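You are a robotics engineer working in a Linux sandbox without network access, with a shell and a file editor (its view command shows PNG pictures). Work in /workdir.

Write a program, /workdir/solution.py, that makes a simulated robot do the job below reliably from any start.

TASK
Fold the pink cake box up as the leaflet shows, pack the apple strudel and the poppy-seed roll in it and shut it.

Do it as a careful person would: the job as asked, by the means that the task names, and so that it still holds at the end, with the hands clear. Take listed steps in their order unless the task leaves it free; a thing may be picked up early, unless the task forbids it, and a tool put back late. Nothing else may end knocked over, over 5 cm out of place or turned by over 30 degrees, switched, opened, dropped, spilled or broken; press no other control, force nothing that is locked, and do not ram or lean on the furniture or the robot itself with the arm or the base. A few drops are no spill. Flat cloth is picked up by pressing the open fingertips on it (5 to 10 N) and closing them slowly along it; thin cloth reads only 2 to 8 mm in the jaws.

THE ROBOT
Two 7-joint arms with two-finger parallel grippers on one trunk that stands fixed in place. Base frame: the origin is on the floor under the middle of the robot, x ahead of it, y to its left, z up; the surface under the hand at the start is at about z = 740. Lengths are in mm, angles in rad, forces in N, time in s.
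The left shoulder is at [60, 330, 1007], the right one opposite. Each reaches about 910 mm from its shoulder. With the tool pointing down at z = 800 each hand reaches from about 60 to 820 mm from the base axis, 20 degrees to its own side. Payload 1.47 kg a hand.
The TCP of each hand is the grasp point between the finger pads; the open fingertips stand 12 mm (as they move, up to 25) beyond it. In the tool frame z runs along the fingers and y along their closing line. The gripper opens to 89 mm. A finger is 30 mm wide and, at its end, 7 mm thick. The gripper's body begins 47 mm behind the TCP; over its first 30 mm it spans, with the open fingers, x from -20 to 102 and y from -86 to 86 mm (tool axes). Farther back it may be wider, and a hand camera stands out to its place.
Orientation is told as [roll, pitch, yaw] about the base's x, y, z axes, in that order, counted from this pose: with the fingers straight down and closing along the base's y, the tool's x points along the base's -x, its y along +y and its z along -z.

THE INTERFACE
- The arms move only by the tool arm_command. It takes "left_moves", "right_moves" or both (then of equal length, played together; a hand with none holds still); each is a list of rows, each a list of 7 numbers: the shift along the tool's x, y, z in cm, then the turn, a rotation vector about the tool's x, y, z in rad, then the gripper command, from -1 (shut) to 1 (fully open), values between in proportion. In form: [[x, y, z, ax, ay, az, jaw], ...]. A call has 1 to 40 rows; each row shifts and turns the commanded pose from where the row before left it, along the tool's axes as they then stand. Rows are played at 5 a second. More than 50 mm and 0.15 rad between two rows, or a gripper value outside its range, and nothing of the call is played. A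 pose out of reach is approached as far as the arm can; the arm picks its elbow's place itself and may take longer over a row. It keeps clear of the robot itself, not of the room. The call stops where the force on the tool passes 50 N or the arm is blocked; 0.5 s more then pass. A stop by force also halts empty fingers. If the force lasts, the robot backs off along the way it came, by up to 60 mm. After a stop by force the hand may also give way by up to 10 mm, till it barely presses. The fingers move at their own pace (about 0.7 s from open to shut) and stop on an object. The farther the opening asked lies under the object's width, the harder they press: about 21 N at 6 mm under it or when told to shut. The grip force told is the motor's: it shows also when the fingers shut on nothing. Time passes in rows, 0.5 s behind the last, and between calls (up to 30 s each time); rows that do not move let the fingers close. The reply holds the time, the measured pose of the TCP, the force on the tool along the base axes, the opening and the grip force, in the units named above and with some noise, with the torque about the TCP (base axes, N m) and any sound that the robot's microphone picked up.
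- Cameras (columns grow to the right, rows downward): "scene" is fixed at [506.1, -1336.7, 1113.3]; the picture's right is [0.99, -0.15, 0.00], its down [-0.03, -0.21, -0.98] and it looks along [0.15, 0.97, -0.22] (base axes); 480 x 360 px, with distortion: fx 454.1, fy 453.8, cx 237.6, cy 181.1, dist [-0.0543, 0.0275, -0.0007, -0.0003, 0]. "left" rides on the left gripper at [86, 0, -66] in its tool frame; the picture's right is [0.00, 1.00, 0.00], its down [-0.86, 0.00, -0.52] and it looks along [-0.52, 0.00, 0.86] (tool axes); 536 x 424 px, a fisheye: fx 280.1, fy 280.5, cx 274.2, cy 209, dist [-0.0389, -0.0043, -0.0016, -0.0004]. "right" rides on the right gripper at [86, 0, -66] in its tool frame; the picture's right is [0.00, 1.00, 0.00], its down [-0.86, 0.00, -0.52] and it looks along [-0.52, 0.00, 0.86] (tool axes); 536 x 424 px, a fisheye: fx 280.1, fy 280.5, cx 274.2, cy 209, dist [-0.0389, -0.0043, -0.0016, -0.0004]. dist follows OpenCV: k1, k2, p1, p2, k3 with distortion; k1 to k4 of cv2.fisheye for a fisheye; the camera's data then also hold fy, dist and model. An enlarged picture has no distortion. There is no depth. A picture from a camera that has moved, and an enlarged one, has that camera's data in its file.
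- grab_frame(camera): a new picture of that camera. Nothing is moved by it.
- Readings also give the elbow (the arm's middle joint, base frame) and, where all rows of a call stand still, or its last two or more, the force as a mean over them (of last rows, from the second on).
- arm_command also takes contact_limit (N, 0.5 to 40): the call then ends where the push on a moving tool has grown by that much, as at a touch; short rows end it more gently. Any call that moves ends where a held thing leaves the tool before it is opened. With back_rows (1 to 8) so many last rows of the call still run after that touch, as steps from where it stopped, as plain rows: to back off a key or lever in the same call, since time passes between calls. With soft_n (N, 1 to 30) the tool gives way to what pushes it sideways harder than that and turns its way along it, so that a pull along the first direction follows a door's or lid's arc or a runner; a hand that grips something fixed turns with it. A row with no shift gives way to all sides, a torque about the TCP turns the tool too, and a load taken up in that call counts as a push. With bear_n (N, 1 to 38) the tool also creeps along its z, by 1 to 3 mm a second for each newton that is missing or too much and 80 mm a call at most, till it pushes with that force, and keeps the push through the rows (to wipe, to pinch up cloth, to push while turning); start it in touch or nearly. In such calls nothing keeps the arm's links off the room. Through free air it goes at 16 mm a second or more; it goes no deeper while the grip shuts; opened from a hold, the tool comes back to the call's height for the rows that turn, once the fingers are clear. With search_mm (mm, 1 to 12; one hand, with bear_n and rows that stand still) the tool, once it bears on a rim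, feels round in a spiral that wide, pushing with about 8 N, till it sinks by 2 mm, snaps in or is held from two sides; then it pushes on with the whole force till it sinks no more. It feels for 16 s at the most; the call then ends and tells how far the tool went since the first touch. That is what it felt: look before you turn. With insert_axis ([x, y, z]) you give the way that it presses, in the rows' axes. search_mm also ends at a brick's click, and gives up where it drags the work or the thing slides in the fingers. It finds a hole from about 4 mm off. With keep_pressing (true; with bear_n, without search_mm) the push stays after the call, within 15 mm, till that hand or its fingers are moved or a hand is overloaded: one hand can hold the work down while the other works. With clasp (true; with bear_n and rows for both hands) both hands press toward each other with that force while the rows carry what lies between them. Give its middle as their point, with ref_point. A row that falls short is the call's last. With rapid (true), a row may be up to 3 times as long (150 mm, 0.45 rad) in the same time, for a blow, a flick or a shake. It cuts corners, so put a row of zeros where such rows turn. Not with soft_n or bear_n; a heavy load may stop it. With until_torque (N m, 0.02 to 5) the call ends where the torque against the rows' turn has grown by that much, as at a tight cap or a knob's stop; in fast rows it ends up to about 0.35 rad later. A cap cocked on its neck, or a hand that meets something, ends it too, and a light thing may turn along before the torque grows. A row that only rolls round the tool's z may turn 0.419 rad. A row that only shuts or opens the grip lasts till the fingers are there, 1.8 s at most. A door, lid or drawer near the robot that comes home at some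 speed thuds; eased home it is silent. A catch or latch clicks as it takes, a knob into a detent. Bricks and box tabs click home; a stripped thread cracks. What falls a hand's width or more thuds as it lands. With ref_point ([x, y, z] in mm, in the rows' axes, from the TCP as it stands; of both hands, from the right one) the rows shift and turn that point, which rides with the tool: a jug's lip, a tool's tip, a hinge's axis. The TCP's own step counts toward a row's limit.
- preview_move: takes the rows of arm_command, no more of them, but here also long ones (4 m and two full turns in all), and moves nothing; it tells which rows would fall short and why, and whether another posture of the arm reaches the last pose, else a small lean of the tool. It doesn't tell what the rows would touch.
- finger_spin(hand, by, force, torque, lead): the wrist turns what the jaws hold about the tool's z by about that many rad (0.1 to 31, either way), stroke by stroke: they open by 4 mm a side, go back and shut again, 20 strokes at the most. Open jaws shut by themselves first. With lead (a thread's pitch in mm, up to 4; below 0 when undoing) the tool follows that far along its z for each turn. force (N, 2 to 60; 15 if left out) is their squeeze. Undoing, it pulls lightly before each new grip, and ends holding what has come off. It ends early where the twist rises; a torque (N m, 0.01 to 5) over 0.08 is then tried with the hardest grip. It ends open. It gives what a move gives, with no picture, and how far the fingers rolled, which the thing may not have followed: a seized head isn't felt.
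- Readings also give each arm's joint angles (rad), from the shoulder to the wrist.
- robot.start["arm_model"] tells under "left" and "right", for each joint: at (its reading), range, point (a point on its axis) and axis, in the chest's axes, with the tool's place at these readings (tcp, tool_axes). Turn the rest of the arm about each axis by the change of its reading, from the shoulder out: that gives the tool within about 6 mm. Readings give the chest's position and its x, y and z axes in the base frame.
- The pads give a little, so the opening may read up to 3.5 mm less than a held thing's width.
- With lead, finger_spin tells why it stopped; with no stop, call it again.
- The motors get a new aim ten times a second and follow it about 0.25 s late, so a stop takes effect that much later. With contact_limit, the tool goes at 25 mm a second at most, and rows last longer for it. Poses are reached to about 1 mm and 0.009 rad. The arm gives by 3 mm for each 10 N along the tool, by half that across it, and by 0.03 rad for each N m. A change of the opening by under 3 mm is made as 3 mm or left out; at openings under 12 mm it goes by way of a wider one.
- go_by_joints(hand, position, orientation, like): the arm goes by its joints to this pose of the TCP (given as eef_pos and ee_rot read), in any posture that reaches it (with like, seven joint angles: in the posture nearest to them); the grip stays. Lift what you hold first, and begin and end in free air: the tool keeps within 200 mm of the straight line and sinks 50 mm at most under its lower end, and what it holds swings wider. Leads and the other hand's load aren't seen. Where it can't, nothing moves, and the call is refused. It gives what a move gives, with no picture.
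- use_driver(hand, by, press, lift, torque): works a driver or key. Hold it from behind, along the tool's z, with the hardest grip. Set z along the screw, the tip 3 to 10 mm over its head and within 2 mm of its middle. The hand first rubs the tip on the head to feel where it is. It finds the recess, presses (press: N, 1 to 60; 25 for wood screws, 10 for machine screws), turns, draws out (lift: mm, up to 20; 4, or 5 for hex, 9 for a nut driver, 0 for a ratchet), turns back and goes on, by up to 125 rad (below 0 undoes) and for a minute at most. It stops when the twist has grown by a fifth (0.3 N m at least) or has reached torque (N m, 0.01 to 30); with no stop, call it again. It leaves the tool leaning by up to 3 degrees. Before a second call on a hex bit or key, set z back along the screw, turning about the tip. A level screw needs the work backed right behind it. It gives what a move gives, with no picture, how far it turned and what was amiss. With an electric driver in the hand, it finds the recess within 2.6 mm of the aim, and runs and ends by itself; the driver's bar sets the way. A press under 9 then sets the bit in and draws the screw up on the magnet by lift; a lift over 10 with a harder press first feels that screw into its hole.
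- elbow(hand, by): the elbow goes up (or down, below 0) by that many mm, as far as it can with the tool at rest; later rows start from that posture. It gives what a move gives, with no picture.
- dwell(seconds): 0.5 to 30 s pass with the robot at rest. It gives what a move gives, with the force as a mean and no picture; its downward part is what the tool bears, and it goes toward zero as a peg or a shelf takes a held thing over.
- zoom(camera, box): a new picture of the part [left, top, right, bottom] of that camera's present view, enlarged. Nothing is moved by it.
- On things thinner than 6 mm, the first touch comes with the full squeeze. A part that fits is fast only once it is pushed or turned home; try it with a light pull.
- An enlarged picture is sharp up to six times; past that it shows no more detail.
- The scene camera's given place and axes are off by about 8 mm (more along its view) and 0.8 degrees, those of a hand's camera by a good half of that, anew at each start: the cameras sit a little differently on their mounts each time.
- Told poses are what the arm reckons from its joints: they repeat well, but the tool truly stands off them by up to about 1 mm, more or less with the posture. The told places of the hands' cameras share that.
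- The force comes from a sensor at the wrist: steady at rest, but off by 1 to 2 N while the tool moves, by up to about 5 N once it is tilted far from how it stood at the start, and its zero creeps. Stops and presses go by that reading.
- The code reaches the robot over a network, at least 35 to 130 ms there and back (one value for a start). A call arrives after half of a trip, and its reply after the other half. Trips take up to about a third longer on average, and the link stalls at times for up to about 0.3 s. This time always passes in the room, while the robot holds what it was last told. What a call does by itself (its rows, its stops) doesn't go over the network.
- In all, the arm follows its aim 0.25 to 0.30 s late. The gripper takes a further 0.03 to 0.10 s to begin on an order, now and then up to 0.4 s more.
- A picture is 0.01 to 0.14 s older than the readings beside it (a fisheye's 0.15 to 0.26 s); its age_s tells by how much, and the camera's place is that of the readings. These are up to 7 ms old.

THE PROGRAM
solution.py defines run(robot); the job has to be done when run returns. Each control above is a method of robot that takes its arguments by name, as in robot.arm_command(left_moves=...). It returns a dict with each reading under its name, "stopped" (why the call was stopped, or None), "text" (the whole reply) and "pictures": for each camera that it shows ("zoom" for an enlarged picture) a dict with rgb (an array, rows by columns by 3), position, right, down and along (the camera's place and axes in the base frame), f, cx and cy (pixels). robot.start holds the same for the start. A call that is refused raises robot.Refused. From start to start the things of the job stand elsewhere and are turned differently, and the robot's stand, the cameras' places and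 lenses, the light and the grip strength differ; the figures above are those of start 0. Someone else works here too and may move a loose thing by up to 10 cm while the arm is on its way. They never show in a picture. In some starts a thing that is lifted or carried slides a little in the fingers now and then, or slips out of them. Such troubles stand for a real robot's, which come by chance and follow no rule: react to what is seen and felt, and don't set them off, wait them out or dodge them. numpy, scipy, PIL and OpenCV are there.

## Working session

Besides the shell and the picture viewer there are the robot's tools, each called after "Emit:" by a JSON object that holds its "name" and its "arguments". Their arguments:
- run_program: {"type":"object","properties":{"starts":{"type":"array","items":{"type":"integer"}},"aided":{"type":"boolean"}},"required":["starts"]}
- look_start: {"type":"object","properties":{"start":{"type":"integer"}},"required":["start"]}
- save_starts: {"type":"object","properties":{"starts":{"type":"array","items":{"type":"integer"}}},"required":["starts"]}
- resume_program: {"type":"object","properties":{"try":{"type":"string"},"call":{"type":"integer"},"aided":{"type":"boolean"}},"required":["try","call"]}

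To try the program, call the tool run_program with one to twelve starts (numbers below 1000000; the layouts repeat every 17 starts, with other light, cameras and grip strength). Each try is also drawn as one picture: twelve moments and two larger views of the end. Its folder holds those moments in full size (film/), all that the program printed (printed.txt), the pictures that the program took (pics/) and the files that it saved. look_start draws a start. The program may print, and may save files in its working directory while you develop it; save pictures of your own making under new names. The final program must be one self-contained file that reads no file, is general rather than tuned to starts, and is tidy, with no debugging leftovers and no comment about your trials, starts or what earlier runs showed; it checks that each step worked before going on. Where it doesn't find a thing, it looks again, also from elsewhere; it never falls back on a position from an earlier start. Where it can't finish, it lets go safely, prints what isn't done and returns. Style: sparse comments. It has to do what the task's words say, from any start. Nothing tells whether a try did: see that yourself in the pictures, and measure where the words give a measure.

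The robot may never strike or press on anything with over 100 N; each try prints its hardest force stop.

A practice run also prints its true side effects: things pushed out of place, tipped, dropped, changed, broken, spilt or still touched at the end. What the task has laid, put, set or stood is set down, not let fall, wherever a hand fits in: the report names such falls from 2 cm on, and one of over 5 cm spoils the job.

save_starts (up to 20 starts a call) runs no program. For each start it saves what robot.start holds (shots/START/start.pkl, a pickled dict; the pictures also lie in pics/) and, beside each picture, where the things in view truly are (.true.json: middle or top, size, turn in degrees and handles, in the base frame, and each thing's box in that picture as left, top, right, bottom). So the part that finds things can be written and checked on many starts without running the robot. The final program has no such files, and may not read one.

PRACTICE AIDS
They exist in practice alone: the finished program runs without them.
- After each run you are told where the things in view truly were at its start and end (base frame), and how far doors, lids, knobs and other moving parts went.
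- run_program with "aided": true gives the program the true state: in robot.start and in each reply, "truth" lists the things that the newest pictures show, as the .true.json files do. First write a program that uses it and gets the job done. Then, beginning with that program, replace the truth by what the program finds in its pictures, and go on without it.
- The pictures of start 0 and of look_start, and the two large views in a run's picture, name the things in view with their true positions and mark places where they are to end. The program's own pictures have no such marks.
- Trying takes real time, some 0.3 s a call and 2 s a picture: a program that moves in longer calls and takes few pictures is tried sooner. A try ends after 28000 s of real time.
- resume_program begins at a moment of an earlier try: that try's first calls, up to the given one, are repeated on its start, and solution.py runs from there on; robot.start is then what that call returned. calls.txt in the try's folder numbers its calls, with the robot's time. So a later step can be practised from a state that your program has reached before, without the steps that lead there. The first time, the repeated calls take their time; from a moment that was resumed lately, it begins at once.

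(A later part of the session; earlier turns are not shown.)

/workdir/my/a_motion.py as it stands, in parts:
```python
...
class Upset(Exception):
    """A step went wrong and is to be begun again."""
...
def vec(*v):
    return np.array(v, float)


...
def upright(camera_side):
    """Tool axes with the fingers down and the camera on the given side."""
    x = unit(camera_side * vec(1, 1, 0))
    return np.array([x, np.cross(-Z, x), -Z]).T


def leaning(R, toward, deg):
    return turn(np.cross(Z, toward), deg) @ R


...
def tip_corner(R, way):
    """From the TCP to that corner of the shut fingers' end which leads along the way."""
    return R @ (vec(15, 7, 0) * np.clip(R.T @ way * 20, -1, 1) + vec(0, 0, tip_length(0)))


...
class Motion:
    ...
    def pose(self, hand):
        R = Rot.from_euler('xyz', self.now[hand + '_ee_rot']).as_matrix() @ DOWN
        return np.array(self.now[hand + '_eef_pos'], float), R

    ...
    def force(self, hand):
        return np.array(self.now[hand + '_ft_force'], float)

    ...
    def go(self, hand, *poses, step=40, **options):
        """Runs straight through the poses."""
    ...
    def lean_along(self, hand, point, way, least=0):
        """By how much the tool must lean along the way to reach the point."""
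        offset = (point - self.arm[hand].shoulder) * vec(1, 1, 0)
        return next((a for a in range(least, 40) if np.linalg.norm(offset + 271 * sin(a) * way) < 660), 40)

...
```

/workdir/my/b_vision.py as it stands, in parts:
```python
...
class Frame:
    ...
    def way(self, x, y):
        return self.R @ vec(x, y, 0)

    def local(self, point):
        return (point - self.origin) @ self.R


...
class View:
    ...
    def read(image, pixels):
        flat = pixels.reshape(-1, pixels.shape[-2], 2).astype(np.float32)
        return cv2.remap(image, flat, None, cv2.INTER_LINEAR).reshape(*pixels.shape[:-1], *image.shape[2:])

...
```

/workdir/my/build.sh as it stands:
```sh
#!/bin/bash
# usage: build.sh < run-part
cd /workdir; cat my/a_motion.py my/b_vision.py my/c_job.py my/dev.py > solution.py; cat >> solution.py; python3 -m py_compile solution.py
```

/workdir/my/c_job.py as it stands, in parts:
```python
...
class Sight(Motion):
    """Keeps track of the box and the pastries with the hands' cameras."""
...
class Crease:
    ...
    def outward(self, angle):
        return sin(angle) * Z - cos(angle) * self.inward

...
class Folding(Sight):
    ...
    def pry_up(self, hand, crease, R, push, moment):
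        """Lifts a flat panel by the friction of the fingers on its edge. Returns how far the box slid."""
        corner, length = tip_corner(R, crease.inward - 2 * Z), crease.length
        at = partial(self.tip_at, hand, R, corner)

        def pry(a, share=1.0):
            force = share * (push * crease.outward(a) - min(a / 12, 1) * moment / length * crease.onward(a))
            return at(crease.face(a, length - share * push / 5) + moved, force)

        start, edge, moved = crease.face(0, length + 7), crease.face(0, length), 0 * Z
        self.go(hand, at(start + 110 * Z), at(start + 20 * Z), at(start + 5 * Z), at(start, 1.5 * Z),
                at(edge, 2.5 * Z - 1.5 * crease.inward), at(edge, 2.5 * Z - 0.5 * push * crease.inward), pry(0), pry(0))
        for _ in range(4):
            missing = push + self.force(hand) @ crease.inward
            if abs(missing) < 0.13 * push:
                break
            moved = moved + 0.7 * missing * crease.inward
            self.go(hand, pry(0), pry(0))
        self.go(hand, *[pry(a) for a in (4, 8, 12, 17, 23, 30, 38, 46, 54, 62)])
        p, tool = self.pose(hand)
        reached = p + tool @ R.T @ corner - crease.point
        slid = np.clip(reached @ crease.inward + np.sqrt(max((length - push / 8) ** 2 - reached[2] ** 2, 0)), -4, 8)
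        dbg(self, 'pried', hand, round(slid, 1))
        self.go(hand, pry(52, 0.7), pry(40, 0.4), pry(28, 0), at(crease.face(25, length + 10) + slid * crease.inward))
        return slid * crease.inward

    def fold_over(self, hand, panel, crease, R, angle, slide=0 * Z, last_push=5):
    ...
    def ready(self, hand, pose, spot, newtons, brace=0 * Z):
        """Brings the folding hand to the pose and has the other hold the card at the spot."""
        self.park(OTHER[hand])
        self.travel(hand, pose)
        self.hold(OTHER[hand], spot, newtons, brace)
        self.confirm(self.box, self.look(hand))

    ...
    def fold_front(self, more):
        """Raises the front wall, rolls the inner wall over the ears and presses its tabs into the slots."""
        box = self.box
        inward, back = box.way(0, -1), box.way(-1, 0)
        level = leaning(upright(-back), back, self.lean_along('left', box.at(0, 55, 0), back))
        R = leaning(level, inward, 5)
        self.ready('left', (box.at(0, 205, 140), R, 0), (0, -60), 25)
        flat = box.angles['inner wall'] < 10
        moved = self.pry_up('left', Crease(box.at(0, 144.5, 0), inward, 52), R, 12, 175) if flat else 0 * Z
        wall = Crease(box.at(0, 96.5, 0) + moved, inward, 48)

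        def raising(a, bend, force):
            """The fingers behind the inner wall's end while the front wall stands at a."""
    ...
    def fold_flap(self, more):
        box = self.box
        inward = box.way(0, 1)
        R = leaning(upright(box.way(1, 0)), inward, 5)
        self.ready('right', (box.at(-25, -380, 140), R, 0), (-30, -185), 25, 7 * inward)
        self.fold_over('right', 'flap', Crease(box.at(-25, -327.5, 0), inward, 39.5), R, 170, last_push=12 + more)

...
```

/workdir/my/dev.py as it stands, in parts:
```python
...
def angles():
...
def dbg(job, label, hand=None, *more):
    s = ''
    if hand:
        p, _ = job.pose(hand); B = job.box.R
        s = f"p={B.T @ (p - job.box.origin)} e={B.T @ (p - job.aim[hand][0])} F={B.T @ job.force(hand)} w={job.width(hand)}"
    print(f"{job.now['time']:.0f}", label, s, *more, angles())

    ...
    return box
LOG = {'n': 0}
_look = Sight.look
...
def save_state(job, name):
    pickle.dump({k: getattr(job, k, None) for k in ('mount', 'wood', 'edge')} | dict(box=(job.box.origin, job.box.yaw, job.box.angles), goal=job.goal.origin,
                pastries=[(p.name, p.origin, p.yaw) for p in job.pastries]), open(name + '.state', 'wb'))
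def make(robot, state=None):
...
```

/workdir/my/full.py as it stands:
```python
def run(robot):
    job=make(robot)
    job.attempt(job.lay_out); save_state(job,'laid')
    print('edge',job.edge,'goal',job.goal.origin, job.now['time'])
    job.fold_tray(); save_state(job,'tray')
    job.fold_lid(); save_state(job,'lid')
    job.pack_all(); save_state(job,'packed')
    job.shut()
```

```bash
cd /workdir; sed -n 14,52p runs/052_start0/printed.txt; grep -n "pried\|hold" runs/03[4-9]_start8/printed.txt | head -20; cat runs/052_start0/calls.txt | sed -n 160,200p | cut -c1-100
```

```text
    v13 pink  share=1.01 doubt=1.1 err=[ 0.1  1.5 -0.1]
133 pried p=[-117.2   21.6   67.8] e=[-5.2 -0.6  1.7] F=[-11.7  -1.3  10. ] w=0.0 4.4 Rside=60 |532 -200 -1
143 over p=[-54.4 -41.9  44.8] e=[-0.1  0.2  4.1] F=[-3.   1.9  8.9] w=0.0 Rfear=-69 Rbear=-69 Rside=158 |532 -200 -1
    v14 pink  share=0.98 doubt=0.7 err=[ 0.8  1.7 -0.2] 
169 hold p=[-26.9  42.6  30.5] e=[ 0.6 -7.6 20.5] F=[-8.   0.5 25.4] w=0.0 Rfear=-37 Rbear=-37 Rside=91 |531 -200 -1
    v15 pink  share=0.96 doubt=1.1 err=[ 1.1  2.1 -0.2]
175 pried p=[114.4  23.6  67.4] e=[ 9.3 -1.8 11.4] F=[11.6 -1.2  9.5] w=0.0 4.6 Lside=58 |531 -200 -1
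186 over p=[ 50.  -40.8  43.3] e=[ 7.8 -0.2 11.7] F=[ 6.7  0.2 12.5] w=0.0 Lbear=-76 Lfear=-76 Lside=160 |531 -200 -1
    v16 pink  share=0.99 doubt=0.7 err=[ 1.7  1.7 -0.3] 
210 hold p=[-27.5  42.7  30.7] e=[ 5.4 -5.6 22.4] F=[-2.2  0.9 24.7] w=0.0 Lbear=-41 Lfear=-41 Lside=92 |531 -200 -1
    v17 pink  share=0.97 doubt=0.8 err=[ 1.8  1.8 -0.5]
216 ear p=[-71.2 -64.2  46.9] e=[ 0.1 -0.2  0.5] F=[ 0.4 -0.3  0.3] w=0.0 Rbear=164 Rside=82 |532 -200 -1
225 ear p=[ 70.8 -65.1  46.1] e=[-0.5 -1.2 -0.3] F=[-1.1 -0.2  0.2] w=0.0 Rbear=85 Lbear=166 Lside=83 |532 -200 -1
    v18 pink  share=1.00 doubt=0.7 err=[ 1.6  2.  -0.3] 
255 hold p=[  0.1 -54.1  30.4] e=[ 7.4  0.5 15.1] F=[-1.8 -0.5 26.2] w=0.0 Lbear=89 |531 -200 -1
    v19 pink  share=0.98 doubt=0.7 err=[-0.8  1.3 -0.6]
261 ear p=[-66.6  65.4  46.5] e=[ 0.1 -0.2  0.1] F=[ 0.  -0.3  0.4] w=0.0 Rfear=163 |531 -200 -1
271 ear p=[63.5 68.  45.5] e=[ 0.3  0.1 -0.4] F=[-1.2 -0.6  0. ] w=0.0 Rfear=85 Lfear=160 |531 -200 -1
    v20 pink  share=1.03 doubt=0.7 err=[ 1.7  1.4 -0.3] 
299 hold p=[  0.5 -53.7  30.5] e=[ 7.  -0.8 14.4] F=[-1.8 -1.  24.3] w=0.0 Lfear=86 |531 -200 -1
    v21 pink  share=0.85 doubt=0.9 err=[0.2 2.1 0.2]
310 pried p=[  8.6 135.6  65. ] e=[-0.3  0.3 -0.4] F=[-0.7  0.5  0.4] w=0.0 8.0  |531 -200 -1
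315 front up p=[ 12.6  63.8 100.7] e=[0.4 0.4 0.9] F=[-0.6 -0.1  0.3] w=0.0  |531 -200 -1
318 open p=[12.3 83.2 82.9] e=[-0.1  0.4 -0.1] F=[-0.7 -0.2  0.2] w=44.0  |532 -200 -1
324 down p=[13.5 89.8 34.4] e=[0.4 0.9 0.4] F=[-0.7 -0.1  0.3] w=11.9  |532 -200 -1
327 pinched p=[12.3 89.8 27.5] e=[ 6.1 -6.2 22.7] F=[ 0.1 -0.5 26.2] w=0.0  |532 -200 -1
331 seated p=[ 7.8 94.2 51.3] e=[0.4 0.5 0.2] F=[-0.7  0.2  0.2] w=0.0  |532 -200 -1
    v22 pink  share=1.04 doubt=0.7 err=[ 1.4  1.8 -0.2] 
356 hold p=[ -0.  -53.6  30.5] e=[ 6.6 -0.8 14.4] F=[-1.2 -1.3 24.5] w=0.0  |532 -200 -1
    v23 pink  share=0.83 doubt=0.9 err=[-0.9  2.3  0.3]
366 pried p=[  9.4 135.7  65.2] e=[0.  0.1 0. ] F=[-0.7  0.4  0.4] w=0.0 8.0  |532 -200 -1
372 front up p=[12.7 64.  99.8] e=[0.  0.7 0.3] F=[-1.   0.3  0.1] w=0.0  |532 -200 -1
374 open p=[13.6 82.9 83.1] e=[0.6 0.1 0.3] F=[-0.6  0.1  0.4] w=44.0  |532 -200 -1
380 down p=[14.4 89.2 33.4] e=[ 0.7  0.3 -0.4] F=[-0.7 -0.   0.3] w=11.9  |532 -200 -1
383 pinched p=[13.4 90.2 27. ] e=[ 6.7 -5.7 22.4] F=[-2.5  1.6 28. ] w=0.0  |532 -200 -1
388 seated p=[ 8.9 94.1 51.7] e=[1.  0.4 0.7] F=[-0.3 -0.   0.4] w=0.0  |532 -200 -1
    v24 pink  share=1.02 doubt=0.7 err=[ 1.7  1.9 -0.2] 
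413 hold p=[ -0.2 -54.1  30.3] e=[ 7.   0.5 14.8] F=[-1.7 -0.2 26.8] w=0.0  |531 -200 -1
    v25 pink  share=0.83 doubt=1.0 err=[0.1 2.4 0.3]
runs/034_start8/printed.txt:1:39 hold p=[32.  43.5 30.9] e=[12.6 -2.6 30.3] F=[ 6.   0.9 25. ] w=0.0 True  |555 -269 -12
runs/034_start8/printed.txt:5:46 pried p=[-118.1   21.9   66.3] e=[-5.3 -0.2  0.3] F=[-10.2  -0.4   6.9] w=0.0 5.4 Rside=57 |556 -270 -11
runs/035_start8/printed.txt:7:57 hold p=[32.6 42.1 30.7] e=[12.2 -4.2 28.4] F=[ 6.2  1.  24.6] w=0.0 True  |535 -260 -3
runs/035_start8/printed.txt:8:63 pried p=[-115.8   22.4   67.7] e=[-3.7 -0.   1.5] F=[-11.5  -2.2  10.2] w=0.0 5.7 Rside=60 |537 -260 -2
runs/035_start8/printed.txt:11:85 hold p=[-26.6  41.6  30.7] e=[-0.1 -9.3 22.8] F=[-8.   1.3 25.4] w=0.0 True  |536 -260 -2
runs/035_start8/printed.txt:12:90 pried p=[113.9  23.   67.8] e=[ 8.4 -2.3 11.6] F=[11.7 -1.3 10.6] w=0.0 4.5 Lside=60 |536 -260 -2
runs/035_start8/printed.txt:19:130 hold p=[  0.2 -54.6  30.3] e=[ 7.2 -1.2 14.4] F=[ 0.4  0.6 24.9] w=0.0 True  |536 -259 -2
runs/035_start8/printed.txt:24:154 pried p=[  5.7 173.   70.5] e=[3.5 5.4 2.6] F=[0.8 8.4 7. ] w=0.0 6.0 walltop=36 innerwall=24 |536 -262 -2
runs/036_start8/printed.txt:1:154 pried p=[  5.1 172.8  71. ] e=[2.9 5.1 3.1] F=[1.3 7.8 6.1] w=0.0 5.5 Rbear=88 Lbear=85 Rfear=83 Rside=84 Lside=83 walltop=38 innerwall=22 Lfear=83 |536 -261 -2
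runs/037_start8/printed.txt:1:154 pried p=[  5.7 172.8  70.7] e=[3.5 5.2 2.8] F=[0.1 8.2 6.8] w=0.0 5.9 Rbear=88 Lbear=85 Rfear=83 Rside=84 Lside=83 walltop=36 innerwall=24 Lfear=83 |536 -261 -2
runs/038_start8/printed.txt:1:154 pried p=[  5.4 173.7  70.1] e=[3.2 6.1 2.2] F=[0.9 8.6 7.1] w=0.0 5.9 Rbear=88 Lbear=85 Rfear=83 Rside=84 Lside=83 walltop=32 innerwall=27 Lfear=83 |536 -261 -2
runs/039_start8/printed.txt:1:154 pried p=[  5.4 173.7  70.1] e=[3.2 6.1 2.2] F=[0.9 8.6 7.1] w=0.0 5.9 Rbear=88 Lbear=85 Rfear=83 Rside=84 Lside=83 walltop=32 innerwall=27 Lfear=83 |536 -261 -2
runs/039_start8/printed.txt:16:204 hold p=[  -2.1 -188.3   31.3] e=[0. 0. 0.] F=[-0.6  0.7  2. ] w=0.0 False  |522 -157 1
runs/039_start8/printed.txt:18:214 pried p=[ -65.8 -206.8   56.8] e=[0. 0. 0.] F=[-1.6 -2.5  0.7] w=0.0 51.0  |528 -156 2
runs/039_start8/printed.txt:21:234 pried p=[ 106.7 -207.4   60.2] e=[ 9.4 -1.9 11.1] F=[12.2 -1.6  9.3] w=0.0 2.6 Llidwing=58 |529 -157 2
runs/039_start8/printed.txt:24:257 pried p=[  -6.9 -351.1   57.8] e=[ 1.1 -9.3  8.2] F=[ -1.5 -12.1  12. ] w=0.0 1.8 lidflap=59 |529 -157 2
160 305.4 s arm_command
161 306.4 s arm_command
162 307.4 s arm_command
163 310.1 s arm_command
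164 311.7 s arm_command
165 315.3 s arm_command
166 316.4 s arm_command
167 318.0 s arm_command
168 319.8 s arm_command
169 322.2 s arm_command
170 323.8 s arm_command
171 325.5 s arm_command
172 326.9 s arm_command
173 329.2 s arm_command
174 331.0 s arm_command
175 332.6 s arm_command
176 334.4 s arm_command
177 336.6 s go_by_joints
178 338.8 s go_by_joints
179 340.4 s arm_command
180 341.5 s dwell
181 341.6 s grab_frame
182 343.6 s go_by_joints
183 345.5 s go_by_joints
184 348.5 s go_by_joints
185 350.1 s arm_command
186 351.1 s arm_command
187 354.1 s arm_command
188 355.7 s arm_command
189 356.8 s dwell
190 356.9 s grab_frame
191 359.6 s arm_command
192 360.7 s arm_command
193 361.7 s arm_command
194 362.7 s arm_command
195 363.8 s arm_command
196 366.4 s arm_command
197 367.9 s arm_command
198 371.6 s arm_command
199 372.6 s arm_command
200 374.4 s arm_command
```

```bash
cd /workdir && python3 - <<'EOF'
s=open('my/dev.py').read()
s=s.replace("LOG = {'n': 0}","LOG = {'n': 0, 'calls': 0}")
s+='''
_inspect = Sight.inspect
def _dev_inspect(self, *a, **k):
    _inspect(self, *a, **k)
    if hasattr(self, 'goal'): save_state(self, f"t{self.now['time']:07.1f}")
Sight.inspect = _dev_inspect
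'''
open('my/dev.py','w').write(s)
EOF
cat > my/state.py <<'EOF'
# usage: state.py RUN NAME|time  -> prints STATE = ... (and the call to stderr)
import sys,glob,base64,os
d=glob.glob(f'/workdir/runs/{sys.argv[1]}*')[0]
try:
    t=float(sys.argv[2]); f=min(glob.glob(d+'/t0*.state')+glob.glob(d+'/t1*.state'),key=lambda f:abs(float(os.path.basename(f)[1:-6])-t)); t=float(os.path.basename(f)[1:-6])
    print(f,[l for l in open(d+'/calls.txt') if 'grab' in l and abs(float(l.split()[1])-t)<0.3],file=sys.stderr)
except ValueError: f=f'{d}/{sys.argv[2]}.state'
print(f"import base64; STATE = base64.b64decode({base64.b64encode(open(f,'rb').read())!r})")
EOF
grep grab runs/052_start0/calls.txt | sed -n 20,21p
(python3 my/state.py 052 laid; cat <<'EOF'
def run(robot):
    job=make(robot,STATE); job.now=robot.start; box=job.box
    box.origin=vec(532.7,-198.5,740); box.yaw=-1.3
    inward, back = box.way(0, -1), box.way(-1, 0)
    lean=job.lean_along('left', box.at(0, 55, 0), back); print('lean',lean)
    level = leaning(upright(-back), back, lean)
    R = leaning(level, inward, 5)
    corner = tip_corner(R, inward - 2 * Z)
    at = partial(job.tip_at, 'left', R, corner)
    def show(l):
        p,T=job.pose('left'); print(l, box.local(p+T@R.T@corner), job.force('left')@box.R, angles())
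    job.go('left',at(box.at(0,203.5,20))); show('over')
    for z in (5,3,2,1,0,-1,-2,-3):
        job.go('left',*[at(box.at(0,203.5,z))]*2); show(z)
    job.go('left',at(box.at(0,203.5,10)),at(box.at(0,180,10)))
    for z in (6,5,4,3,2,1,0):
        job.go('left',*[at(box.at(0,180,z))]*2); show(z)
    job.go('left',at(box.at(0,180,10)),at(box.at(0,203.5,10)),at(box.at(0,203.5,0),1.5*Z)); show('start')
    for y in (200,196,192,188,184):
        job.go('left',at(box.at(0,y,0),2.5*Z)); show(y)
EOF
) | my/build.sh
```

```text
148 283.8 s grab_frame
157 299.7 s grab_frame
```

Emit:
{"name": "resume_program", "arguments": {"try": "052_start0", "call": 157, "aided": true}}

```text
start 0: the program ran to its end; ended at 325 s after 23 calls; force stops 0; side effects: cake box is still touched; cake box inner is still touched; picture: runs/053_start0/film.png
truly, at the start (base frame, mm): pink cake box middle [607.0, -113.0, 741.0], turned 175.0 degrees; apple strudel middle [800.0, 210.0, 769.0], turned -145.0 degrees; pink cake box inside top [607.0, -115.0, 743.0], turned 175.0 degrees; poppy-seed roll middle [731.0, 162.0, 769.0], turned -145.0 degrees; pink cake box right front ear middle [502.0, 18.0, 741.0], turned to -0.0 degrees (shut 90.0, open 0.0); pink cake box right back ear middle [482.0, -223.0, 741.0], turned to 0.0 degrees (shut 90.0, open 0.0); pink cake box right side middle [492.0, -104.0, 741.0], turned to 0.0 degrees (shut 90.0, open 0.0); pink cake box inner wall middle [622.0, 61.0, 741.0], turned to 0.0 degrees (shut 90.0, open 0.0); pink cake box right lid wing middle [481.0, -343.0, 741.0], turned to 0.0 degrees (shut 90.0, open 0.0); pink cake box wall top middle [619.0, 34.0, 741.0], turned to -0.0 degrees (shut 90.0, open 0.0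); pink cake box front wall middle [617.0, 7.0, 741.0], turned to -0.0 degrees (shut 90.0, open 0.0); pink cake box back wall middle [597.0, -234.0, 741.0], turned to -0.0 degrees (shut 90.0, open 0.0); pink cake box lid middle [587.0, -349.0, 741.0], turned to 0.0 degrees (shut 90.0, open 0.0); cooling board middle [765.0, 186.0, 747.0], turned -145.0 degrees; pink cake box left back ear middle [712.0, -243.0, 741.0], turned to 0.0 degrees (shut 90.0, open 0.0); pink cake box lid flap middle [578.0, -459.0, 741.0], turned to 0.0 degrees (shut 90.0, open 0.0)
truly, at the end (base frame, mm): pink cake box middle [532.0, -200.0, 741.0], turned 179.0 degrees; apple strudel middle [800.0, 210.0, 769.0], turned -145.0 degrees; pink cake box inside top [531.0, -201.0, 743.0], turned 179.0 degrees; poppy-seed roll middle [731.0, 162.0, 769.0], turned -145.0 degrees; pink cake box inner wall middle [535.0, -25.0, 741.0], turned to 0.0 degrees (shut 90.0, open 0.0); pink cake box wall top middle [534.0, -51.0, 741.0], turned to -0.0 degrees (shut 90.0, open 0.0); pink cake box back wall middle [529.0, -320.0, 741.0], turned to 0.1 degrees (shut 90.0, open 0.0); pink cake box left back ear middle [597.0, -295.0, 769.0], turned to 88.7 degrees (shut 90.0, open 0.0); pink cake box front wall middle [534.0, -79.0, 741.0], turned to -0.0 degrees (shut 90.0, open 0.0); pink cake box right back ear middle [462.0, -294.0, 769.0], turned to 84.5 degrees (shut 90.0, open 0.0); pink cake box left side middle [626.0, -201.0, 765.0], turned to 82.8 degrees (shut 90.0, open 0.0); pink cake box left front ear middle [599.0, -105.0, 769.0], turned to 85.6 degrees (shut 90.0, open 0.0); pink cake box right side middle [437.0, -198.0, 765.0], turned to 82.9 degrees (shut 90.0, open 0.0); pink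 cake box right front ear middle [468.0, -102.0, 769.0], turned to 84.8 degrees (shut 90.0, open 0.0); pink cake box lid middle [527.0, -436.0, 742.0], turned to -0.1 degrees (shut 90.0, open 0.0); pink cake box left lid wing middle [633.0, -441.0, 742.0], turned to 0.3 degrees (shut 90.0, open 0.0)
truly, parts that move: pink cake box right front ear turns from 90 (shut) to 0 (open) degrees: -0 at the start, -68.8 to 163.2 on the way, 84.8 at the end; pink cake box right back ear turns from 90 (shut) to 0 (open) degrees: 0 at the start, -68.8 to 163.5 on the way, 84.5 at the end; pink cake box right side turns from 90 (shut) to 0 (open) degrees: 0 at the start, 0 to 157.8 on the way, 82.9 at the end; pink cake box inner wall turns from 90 (shut) to 0 (open) degrees: 0 at the start, 0 to 0 on the way, 0 at the end; pink cake box right lid wing turns from 90 (shut) to 0 (open) degrees: 0 at the start, 0 to 0.2 on the way, 0.2 at the end; pink cake box wall top turns from 90 (shut) to 0 (open) degrees: -0 at the start, -0 to 0.2 on the way, -0 at the end; pink cake box front wall turns from 90 (shut) to 0 (open) degrees: -0 at the start, -0 to -0 on the way, -0 at the end; pink cake box back wall turns from 90 (shut) to 0 (open) degrees: -0 at the start, -0 to 0.2 on the way, 0.1 at the end
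lean 4
over [  0.2 202.8  19. ] [-0.8  0.3  0.5] Lbear=89 Rbear=84 Lside=83 Rside=83 Lfear=86 Rfear=85 |531 -200 -1
5 [  0.7 203.8   4.1] [-0.5  0.5  0.3]  |531 -200 -1
3 [  0.2 202.9   2.4] [-0.7  0.5  0.3]  |531 -200 -1
2 [  0.9 202.8   1.6] [-0.7  0.6  0.4]  |531 -200 -1
1 [  0.  203.1   0.3] [-0.7  0.8  0.4]  |531 -200 -1
0 [  1.  203.   -0.4] [-1.   0.7  0.5]  |531 -200 -1
-1 [  1.1 203.   -0.5] [-1.5  1.3  3.3]  |531 -200 -1
-2 [  1.  203.   -0.5] [-1.4  1.3  3.4]  |531 -200 -1
-3 [  1.  203.   -0.5] [-2.2  1.7  5.3]  |531 -200 -1
6 [  0.  179.6   5.4] [-0.5  0.4  0. ]  |531 -200 -1
5 [  0.3 179.5   4. ] [-0.8  0.6  0.3]  |531 -200 -1
4 [ -0.1 179.6   2.9] [-0.7  0.6  0.1]  |531 -200 -1
3 [  0.2 179.8   2.2] [-0.   0.3  1.6]  |532 -200 -1
2 [  0.2 179.8   2. ] [-0.5  0.9  3.2]  |532 -200 -1
1 [  0.2 179.8   1.9] [-1.3  1.3  5.1]  |532 -200 -1
0 [  0.3 179.8   1.8] [-2.1  2.1  6.9]  |532 -200 -1
start [ -0.9 202.5  -0.3] [-1.9  0.9  4.4]  |532 -200 -1
200 [ -0.  202.   -0.6] [-3.   4.   7.7]  |532 -200 -1
196 [  0.8 198.2  -0.5] [-1.4  5.   7.8]  |532 -200 -1
192 [  0.9 193.9  -0.4] [-0.6  4.7  7.7]  |532 -200 -1
188 [  1.6 191.3   1.6] [-1.3  6.4 11.1]  |532 -200 -1
184 [  2.3 187.3   1.8] [-1.1  6.8 10.7]  |532 -200 -1
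```

```bash
cd /workdir && (python3 my/state.py 052 laid; cat <<'EOF'
def run(robot):
    job=make(robot,STATE); job.now=robot.start; box=job.box
    box.origin=vec(532,-200,740); box.yaw=-1.3
    inward, back = box.way(0, -1), box.way(-1, 0)
    for lean,tilt in ((4,5),(4,15),(18,5),(18,15),(18,-3),(4,-3)):
        level = leaning(upright(-back), back, lean)
        R = leaning(level, inward, tilt)
        corner = tip_corner(R, inward - 2 * Z)
        at = partial(job.tip_at, 'left', R, corner)
        job.go('left',at(box.at(0,203.5,20)),at(box.at(0,203.5,4)),at(box.at(0,201,0),1*Z))
        out=''
        for y in range(197,178,-2):
            job.go('left',at(box.at(0,y,0),1*Z))
            p,T=job.pose('left'); c=box.local(p+T@R.T@corner); F=job.force('left')@box.R
            out+=f" {c[1]:.0f},{c[2]:.1f}:{F[1]:.0f},{F[2]:.0f}"
            if F[1]>13 or c[2]>1.7: break
        print(lean,tilt,out,angles()[-14:])
        job.go('left',at(box.at(0,y+8,8)),at(box.at(0,203.5,20)))
EOF
) | my/build.sh
```

```text
(no output)
```

Emit:
{"name": "resume_program", "arguments": {"try": "052_start0", "call": 157, "aided": true}}

```text
start 0: the program ran to its end; ended at 358 s after 57 calls; force stops 0; side effects: cake box is still touched; picture: runs/054_start0/film.png
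truly, at the start (base frame, mm): pink cake box middle [607.0, -113.0, 741.0], turned 175.0 degrees; apple strudel middle [800.0, 210.0, 769.0], turned -145.0 degrees; pink cake box inside top [607.0, -115.0, 743.0], turned 175.0 degrees; poppy-seed roll middle [731.0, 162.0, 769.0], turned -145.0 degrees; pink cake box right front ear middle [502.0, 18.0, 741.0], turned to -0.0 degrees (shut 90.0, open 0.0); pink cake box right back ear middle [482.0, -223.0, 741.0], turned to 0.0 degrees (shut 90.0, open 0.0); pink cake box right side middle [492.0, -104.0, 741.0], turned to 0.0 degrees (shut 90.0, open 0.0); pink cake box inner wall middle [622.0, 61.0, 741.0], turned to 0.0 degrees (shut 90.0, open 0.0); pink cake box right lid wing middle [481.0, -343.0, 741.0], turned to 0.0 degrees (shut 90.0, open 0.0); pink cake box wall top middle [619.0, 34.0, 741.0], turned to -0.0 degrees (shut 90.0, open 0.0); pink cake box front wall middle [617.0, 7.0, 741.0], turned to -0.0 degrees (shut 90.0, open 0.0); pink cake box back wall middle [597.0, -234.0, 741.0], turned to -0.0 degrees (shut 90.0, open 0.0); pink cake box lid middle [587.0, -349.0, 741.0], turned to 0.0 degrees (shut 90.0, open 0.0); cooling board middle [765.0, 186.0, 747.0], turned -145.0 degrees; pink cake box left back ear middle [712.0, -243.0, 741.0], turned to 0.0 degrees (shut 90.0, open 0.0); pink cake box lid flap middle [578.0, -459.0, 741.0], turned to 0.0 degrees (shut 90.0, open 0.0)
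truly, at the end (base frame, mm): pink cake box middle [532.0, -201.0, 741.0], turned 178.0 degrees; apple strudel middle [800.0, 210.0, 769.0], turned -145.0 degrees; pink cake box inside top [532.0, -203.0, 743.0], turned 178.0 degrees; poppy-seed roll middle [731.0, 162.0, 769.0], turned -145.0 degrees; pink cake box inner wall middle [538.0, -26.0, 743.0], turned to 1.2 degrees (shut 90.0, open 0.0); pink cake box back wall middle [529.0, -322.0, 741.0], turned to 0.2 degrees (shut 90.0, open 0.0); pink cake box left back ear middle [597.0, -297.0, 769.0], turned to 88.6 degrees (shut 90.0, open 0.0); pink cake box wall top middle [537.0, -53.0, 742.0], turned to 1.3 degrees (shut 90.0, open 0.0); pink cake box right back ear middle [462.0, -295.0, 769.0], turned to 84.5 degrees (shut 90.0, open 0.0); pink cake box front wall middle [536.0, -81.0, 742.0], turned to 0.4 degrees (shut 90.0, open 0.0); pink cake box left side middle [627.0, -204.0, 765.0], turned to 82.8 degrees (shut 90.0, open 0.0); pink cake box right side middle [438.0, -199.0, 765.0], turned to 82.9 degrees (shut 90.0, open 0.0); pink cake box left front ear middle [601.0, -108.0, 769.0], turned to 85.6 degrees (shut 90.0, open 0.0); pink cake box right front ear middle [470.0, -104.0, 769.0], turned to 84.8 degrees (shut 90.0, open 0.0); pink cake box lid middle [526.0, -438.0, 742.0], turned to -0.2 degrees (shut 90.0, open 0.0); pink cake box left lid wing middle [631.0, -444.0, 742.0], turned to 0.3 degrees (shut 90.0, open 0.0)
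truly, parts that move: pink cake box right front ear turns from 90 (shut) to 0 (open) degrees: -0 at the start, -0 to 84.8 on the way, 84.8 at the end; pink cake box right back ear turns from 90 (shut) to 0 (open) degrees: 0 at the start, 0 to 84.5 on the way, 84.5 at the end; pink cake box right side turns from 90 (shut) to 0 (open) degrees: 0 at the start, 0 to 82.9 on the way, 82.9 at the end; pink cake box inner wall turns from 90 (shut) to 0 (open) degrees: 0 at the start, -0.1 to 1.3 on the way, 1.2 at the end; pink cake box right lid wing turns from 90 (shut) to 0 (open) degrees: 0 at the start, 0 to 0 on the way, 0 at the end; pink cake box wall top turns from 90 (shut) to 0 (open) degrees: -0 at the start, -0 to 1.3 on the way, 1.3 at the end; pink cake box front wall turns from 90 (shut) to 0 (open) degrees: -0 at the start, -0 to 0.6 on the way, 0.4 at the end; pink cake box back wall turns from 90 (shut) to 0 (open) degrees: -0 at the start, -0 to 0.2 on the way, 0.2 at the end
4 5  198,-0.3:3,4 197,-0.2:3,4 195,0.9:5,7 194,1.3:6,7 191,1.8:5,8 5 |531 -200 -1
4 15  197,-0.2:3,3 196,-0.5:4,4 194,1.1:5,7 192,1.5:5,6 191,1.3:5,7 189,1.2:6,8 187,1.5:5,6 184,1.3:4,6 183,1.4:4,6 181,1.1:5,7  |531 -200 -1
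18 5  199,-0.4:3,4 198,-0.4:4,4 198,-0.5:6,6 197,-0.5:9,6 197,-0.5:11,7 196,-0.5:13,8 196,-0.6:15,9  |532 -200 -1
18 15  199,-0.7:3,3 198,-0.9:4,4 198,-1.0:7,5 198,-1.0:9,6 198,-0.8:12,7 197,-0.8:13,8 197,-1.0:14,9  |532 -201 -1
18 -3  198,0.3:1,3 196,0.4:2,3 196,0.4:4,4 196,0.4:7,6 196,0.2:9,6 195,0.2:10,7 195,0.1:13,7 195,0.2:15,8  |532 -201 -2
4 -3  199,0.4:2,3 197,0.6:2,3 195,0.3:3,4 195,0.2:5,5 195,0.1:8,6 195,0.2:9,7 195,0.0:12,8 195,0.0:14,10  |532 -201 -2
```

```bash
cd /workdir && python3 - <<'EOF'
s=open('my/c_job.py').read()
s=s.replace("self.lean_along('left', box.at(0, 55, 0), back))","self.lean_along('left', box.at(0, 55, 0), back, 19))")
s=s.replace('''        R = leaning(upright(box.way(1, 0)), inward, 5)
        self.ready('right', (box.at(-25, -380, 140), R, 0)''','''        R = leaning(leaning(upright(box.way(1, 0)), box.way(-1, 0), 17), inward, 5)
        self.ready('right', (box.at(-25, -380, 140), R, 0)''')
s=s.replace('''            moved = moved + 0.7 * missing * crease.inward
''','''            moved = moved + 0.7 * missing * crease.inward
            if np.linalg.norm(moved) > 12:
                raise Upset("the fingers did not catch the panel's edge")
''')
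s=s.replace('''        dbg(self, 'pried', hand, round(slid, 1))
''','''        dbg(self, 'pried', hand, round(slid, 1))
        if self.force(hand) @ crease.outward(60) < 0.25 * push:
            raise Upset("the fingers lost the panel's edge")
''')
open('my/c_job.py','w').write(s)
EOF
grep -h pried runs/04[3-6]*/printed.txt | cut -c1-120; my/build.sh < my/full.py
```

```text
208 pried p=[-110.6 -200.1   60.8] e=[-10.5  -4.2   7.3] F=[-11.9   3.9  10.5] w=0.0 2.1 Rlidwing=61 |525 -157 0
233 pried p=[ 106.5 -201.2   60.5] e=[ 9.5 -1.2 11.2] F=[12.1 -0.9  9.7] w=0.0 2.0 Llidwing=59 |525 -157 0
255 pried p=[ -24.8 -349.9   58.3] e=[ 2.2 -8.6  8.4] F=[ -2.2 -11.8  13.1] w=0.0 2.3 lidflap=61 |525 -157 0
283 pried p=[  -1.  -245.6  186.8] e=[ 0.9 -3.3  5.1] F=[-0.4 -5.8  8.5] w=0.0 1.9 lid=62 |524 -157 0
284 lid pried  lid=21 |524 -157 0
282 pried p=[  -0.6 -246.4  186.6] e=[ 1.3 -3.1  4.9] F=[ 1.4 -5.2  7. ] w=0.0 1.4 lid=62 |524 -157 0
284 lid pried  lid=21 |524 -157 0
283 pried p=[  -0.9 -245.7  186.9] e=[ 1.  -2.5  5.2] F=[ 0.2 -5.3  7.4] w=0.0 1.6 lid=62 |524 -157 0
284 lid pried  lid=21 |524 -157 0
```

Emit:
{"name": "run_program", "arguments": {"starts": [0,15], "aided": true}}

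```text
start 0: the program crashed; ended at 650 s after 340 calls; force stops 0; side effects: cake poppy on the floor; cake poppy was dropped, not set down; picture: runs/055_start0/film.png
truly, at the start (base frame, mm): pink cake box middle [607.0, -113.0, 741.0], turned 175.0 degrees; apple strudel middle [800.0, 210.0, 769.0], turned -145.0 degrees; pink cake box inside top [607.0, -115.0, 743.0], turned 175.0 degrees; poppy-seed roll middle [731.0, 162.0, 769.0], turned -145.0 degrees; pink cake box right front ear middle [502.0, 18.0, 741.0], turned to -0.0 degrees (shut 90.0, open 0.0); pink cake box right back ear middle [482.0, -223.0, 741.0], turned to 0.0 degrees (shut 90.0, open 0.0); pink cake box right side middle [492.0, -104.0, 741.0], turned to 0.0 degrees (shut 90.0, open 0.0); pink cake box inner wall middle [622.0, 61.0, 741.0], turned to 0.0 degrees (shut 90.0, open 0.0); pink cake box right lid wing middle [481.0, -343.0, 741.0], turned to 0.0 degrees (shut 90.0, open 0.0); pink cake box wall top middle [619.0, 34.0, 741.0], turned to -0.0 degrees (shut 90.0, open 0.0); pink cake box front wall middle [617.0, 7.0, 741.0], turned to -0.0 degrees (shut 90.0, open 0.0); pink cake box back wall middle [597.0, -234.0, 741.0], turned to -0.0 degrees (shut 90.0, open 0.0); pink cake box lid middle [587.0, -349.0, 741.0], turned to 0.0 degrees (shut 90.0, open 0.0); cooling board middle [765.0, 186.0, 747.0], turned -145.0 degrees; pink cake box left back ear middle [712.0, -243.0, 741.0], turned to 0.0 degrees (shut 90.0, open 0.0); pink cake box lid flap middle [578.0, -459.0, 741.0], turned to 0.0 degrees (shut 90.0, open 0.0)
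truly, at the end (base frame, mm): pink cake box middle [532.0, -128.0, 741.0], turned 179.0 degrees; apple strudel middle [800.0, 210.0, 769.0], turned -145.0 degrees; poppy-seed roll middle [404.0, 379.0, 1009.0], turned -90.0 degrees; pink cake box lid flap middle [528.0, -335.0, 932.0], turned to 101.5 degrees (shut 90.0, open 0.0); pink cake box right lid wing middle [441.0, -293.0, 858.0], turned to 88.9 degrees (shut 90.0, open 0.0); pink cake box lid middle [529.0, -309.0, 847.0], turned to 30.3 degrees (shut 90.0, open 0.0); pink cake box back wall middle [530.0, -245.0, 754.0], turned to 30.9 degrees (shut 90.0, open 0.0)
truly, parts that move: pink cake box right front ear turns from 90 (shut) to 0 (open) degrees: -0 at the start, -68.9 to 162.2 on the way, 89.6 at the end; pink cake box right back ear turns from 90 (shut) to 0 (open) degrees: 0 at the start, -68.9 to 162.7 on the way, 84.4 at the end; pink cake box right side turns from 90 (shut) to 0 (open) degrees: 0 at the start, 0 to 157.8 on the way, 89.7 at the end; pink cake box inner wall turns from 90 (shut) to 0 (open) degrees: 0 at the start, 0 to 108.9 on the way, 86.6 at the end; pink cake box right lid wing turns from 90 (shut) to 0 (open) degrees: 0 at the start, 0 to 156.6 on the way, 88.9 at the end; pink cake box wall top turns from 90 (shut) to 0 (open) degrees: -0 at the start, -0 to 97.7 on the way, 92.5 at the end; pink cake box front wall turns from 90 (shut) to 0 (open) degrees: -0 at the start, -0.1 to 90.6 on the way, 89.4 at the end; pink cake box back wall turns from 90 (shut) to 0 (open) degrees: -0 at the start, -0.2 to 69.8 on the way, 30.9 at the end
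w=0.0 Llidwing=98 |532 -127 -1
    v33 pink  share=1.10 doubt=1.1 err=[ 1.  -0.8 -0.2]
544 pried p=[ -18.  -349.3   60.7] e=[ 2.1 -8.7  8.1] F=[ -1.1 -12.7  11.9] w=0.0 3.8 lidflap=58 |532 -127 -1
554 over p=[ -19.6 -294.3   34.6] e=[ 1.3 -0.6  6.4] F=[-1.9 -2.3 10.5] w=0.0 lidflap=172 |532 -127 -1
    v34 pink  share=0.95 doubt=1.1 err=[ 0.6  1.3 -0.2] far front ear=84/90 far wing=107/98
579 hold p=[-17.4  37.   30.6] e=[ 6.1 -2.2 17.4] F=[-2.2  4.1 22.4] w=0.0 lidflap=101 |532 -128 -1
    v35 pink  share=0.70 doubt=1.2 err=[ 1.3  1.9 -0.2]
586 pried p=[  -0.6 -246.4  186.7] e=[ 1.5 -2.1  4.8] F=[ 0.3 -5.9  6.8] w=0.0 1.3 lid=62 |532 -128 -1
594 lid up p=[  -0.3 -184.5   50.4] e=[-0.3 -0.9  0.1] F=[-0.4 -4.4  1.3] w=0.0 bwall=8 lid=65 |532 -128 -1
598 wall up p=[  -0.2 -112.8   98.4] e=[-0.2 -0.7  2.6] F=[-0.7 -3.9  3.1] w=0.0 Rbear=97 Rlidwing=89 bwall=69 lid=58 Lbear=92 |532 -128 -1
    v36 pink  share=0.97 doubt=1.1 err=[ 1.1  1.9 -0.2] far front ear=84/90
    v37 pink  share=0.99 doubt=1.2 err=[ 1.   2.4 -0.3] far front ear=84/90
    v38 poppy share=0.85 doubt=2.6 err=[0.3 1.7 0. ] -1
    v38 poppy share=0.80 doubt=2.4 err=[  2.2  -1.8 -14. ] -1
    v39 poppy share=0.50 doubt=1.1 err=[-0.8  3.9  0. ] -1
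   grip 54 54.0 0.3
   grip 51 51.3 0.8
  STOP stopped in row 2 (left hand): the held thing left the tool; the commanded pose is now the measured one
Once more: stopped in row 2 (left hand): the held thing left the tool; the commanded pose is now the measured one
    v40 pink  share=1.00 doubt=1.2 err=[ 1.2  2.4 -0.3] far front ear=84/90
Traceback (most recent call last):
  File "solution.py", line 1168, in run
    job.pack_all(); save_state(job,'packed')
    ~~~~~~~~~~~~^^
  File "solution.py", line 1065, in pack_all
    self.attempt(partial(pack, pastry, y))
    ~~~~~~~~~~~~^^^^^^^^^^^^^^^^^^^^^^^^^^
  File "solution.py", line 1008, in attempt
    return action()
  File "solution.py", line 1061, in pack
    self.pack(pastry, y)
    ~~~~~~~~~^^^^^^^^^^^
  File "solution.py", line 998, in pack
    self.put(pastry, y)
    ~~~~~~~~^^^^^^^^^^^
  File "solution.py", line 960, in put
    box, (_, pitch, offset), opening = self.box, self.grasp, self.aim['left'][2]
         ^^^^^^^^^^^^^^^^^^
TypeError: cannot unpack non-iterable NoneType object

start 15: the program crashed; ended at 576 s after 306 calls; force stops 0; side effects: cake poppy is still touched; picture: runs/055_start15/film.png
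truly, at the start (base frame, mm): pink cake box middle [631.0, -222.0, 741.0], turned 169.0 degrees; apple strudel middle [695.0, 54.0, 769.0], turned 110.0 degrees; pink cake box inside top [630.0, -224.0, 743.0], turned 169.0 degrees; poppy-seed roll middle [667.0, 133.0, 769.0], turned 110.0 degrees; pink cake box right side middle [517.0, -201.0, 741.0], turned to 0.0 degrees (shut 90.0, open 0.0); folded green t-shirt middle [698.0, 720.0, 771.0], turned -89.0 degrees; pink cake box right back ear middle [495.0, -319.0, 741.0], turned to 0.0 degrees (shut 90.0, open 0.0); folded blue t-shirt middle [690.0, 711.0, 750.0], turned -91.0 degrees; pink cake box right front ear middle [540.0, -80.0, 741.0], turned to -0.0 degrees (shut 90.0, open 0.0); pink cake box back wall middle [608.0, -341.0, 741.0], turned to -0.0 degrees (shut 90.0, open 0.0); pink cake box right lid wing middle [482.0, -438.0, 741.0], turned to 0.0 degrees (shut 90.0, open 0.0); pink cake box front wall middle [653.0, -104.0, 741.0], turned to -0.0 degrees (shut 90.0, open 0.0); pink cake box wall top middle [658.0, -77.0, 741.0], turned to -0.0 degrees (shut 90.0, open 0.0); pink cake box inner wall middle [663.0, -50.0, 741.0], turned to 0.0 degrees (shut 90.0, open 0.0); pink cake box lid middle [587.0, -454.0, 741.0], turned to 0.0 degrees (shut 90.0, open 0.0)
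truly, at the end (base frame, mm): pink cake box middle [570.0, -135.0, 741.0], turned -180.0 degrees; apple strudel middle [695.0, 54.0, 769.0], turned 110.0 degrees; pink cake box inside top [570.0, -137.0, 743.0], turned -180.0 degrees; poppy-seed roll middle [404.0, 380.0, 1020.0], turned 90.0 degrees; pink cake box lid flap middle [570.0, -343.0, 932.0], turned to 101.6 degrees (shut 90.0, open 0.0); pink cake box right lid wing middle [483.0, -303.0, 858.0], turned to 90.5 degrees (shut 90.0, open 0.0); pink cake box lid middle [570.0, -318.0, 846.0], turned to 29.4 degrees (shut 90.0, open 0.0); pink cake box left lid wing middle [657.0, -303.0, 858.0], turned to 90.7 degrees (shut 90.0, open 0.0); pink cake box right back ear middle [505.0, -230.0, 765.0], turned to 85.5 degrees (shut 90.0, open 0.0); pink cake box back wall middle [570.0, -252.0, 754.0], turned to 31.3 degrees (shut 90.0, open 0.0)
truly, parts that move: pink cake box right side turns from 90 (shut) to 0 (open) degrees: 0 at the start, 0 to 157.8 on the way, 90.3 at the end; pink cake box right back ear turns from 90 (shut) to 0 (open) degrees: 0 at the start, -68.7 to 166 on the way, 85.5 at the end; pink cake box right front ear turns from 90 (shut) to 0 (open) degrees: -0 at the start, -68.7 to 164.7 on the way, 89.6 at the end; pink cake box back wall turns from 90 (shut) to 0 (open) degrees: -0 at the start, -0.2 to 71.2 on the way, 31.3 at the end; pink cake box right lid wing turns from 90 (shut) to 0 (open) degrees: 0 at the start, 0 to 156.3 on the way, 90.5 at the end; pink cake box front wall turns from 90 (shut) to 0 (open) degrees: -0 at the start, -0.1 to 90.6 on the way, 89.4 at the end; pink cake box wall top turns from 90 (shut) to 0 (open) degrees: -0 at the start, -0 to 97.9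 on the way, 90.6 at the end; pink cake box inner wall turns from 90 (shut) to 0 (open) degrees: 0 at the start, 0 to 106.7 on the way, 88.6 at the end
are=1.00 doubt=1.2 err=[ 0.4 -0.5 -0.2]
468 pried p=[ -17.8 -349.1   61.6] e=[ 2.  -9.7  9.5] F=[ -1.  -10.8  11.9] w=0.0 2.7 lidflap=60 |570 -135 0
478 over p=[ -18.6 -295.4   34.6] e=[ 2.1 -0.7  7. ] F=[-1.9 -1.5 10.8] w=0.0 lidflap=172 |570 -135 0
    v30 pink  share=0.99 doubt=1.1 err=[-1.1  1.4 -0.4] far front ear=84/90
501 hold p=[-16.3  37.6  31.7] e=[ 7.4 -1.5 19.5] F=[-0.1  5.  24.4] w=0.0 lidflap=101 |570 -135 0
    v31 pink  share=1.00 doubt=1.2 err=[ 1.   1.6 -0.2]
510 pried p=[  -1.4 -247.7  186.9] e=[ 0.9 -3.7  5.4] F=[-1.  -5.2  8.2] w=0.0 -0.4 lid=62 |570 -135 0
518 lid up p=[  -0.6 -185.3   50.5] e=[-0.6 -1.7  0.2] F=[-0.3 -3.4  0.8] w=0.0 bwall=8 lid=64 |570 -135 0
522 wall up p=[  -0.5 -111.8   97.3] e=[-0.5  0.3  1.5] F=[ 0.2 -1.1  2.4] w=0.0 Rbear=88 bwall=71 lid=58 Lbear=88 |570 -135 0
    v32 pink  share=1.01 doubt=1.1 err=[-1.   0.7 -0.3] far front ear=84/90 far back ear=81/85
    v33 pink  share=1.00 doubt=1.1 err=[-1.2  1.9 -0.2] far front ear=84/90 far back ear=81/85
    v34 poppy share=0.90 doubt=2.1 err=[-1.8  0.1  0. ] -1
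    v34 poppy share=0.80 doubt=2.1 err=[  1.8   1.4 -14. ] -1
    v35 poppy share=0.50 doubt=1.1 err=[-3.6 -0.2  0. ] -1
   grip 54 53.8 0.5
   grip 51 51.1 0.4
   grip 48 48.0 1.3
  STOP stopped in row 2 (left hand): the held thing left the tool; the commanded pose is now the measured one
Once more: stopped in row 2 (left hand): the held thing left the tool; the commanded pose is now the measured one
    v36 pink  share=1.00 doubt=1.1 err=[-1.4  1.6 -0.3] far front ear=84/90 far back ear=81/85
Traceback (most recent call last):
  File "solution.py", line 1168, in run
    job.pack_all(); save_state(job,'packed')
    ~~~~~~~~~~~~^^
  File "solution.py", line 1065, in pack_all
    self.attempt(partial(pack, pastry, y))
    ~~~~~~~~~~~~^^^^^^^^^^^^^^^^^^^^^^^^^^
  File "solution.py", line 1008, in attempt
    return action()
  File "solution.py", line 1061, in pack
    self.pack(pastry, y)
    ~~~~~~~~~^^^^^^^^^^^
  File "solution.py", line 998, in pack
    self.put(pastry, y)
    ~~~~~~~~^^^^^^^^^^^
  File "solution.py", line 960, in put
    box, (_, pitch, offset), opening = self.box, self.grasp, self.aim['left'][2]
         ^^^^^^^^^^^^^^^^^^
TypeError: cannot unpack non-iterable NoneType object
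```

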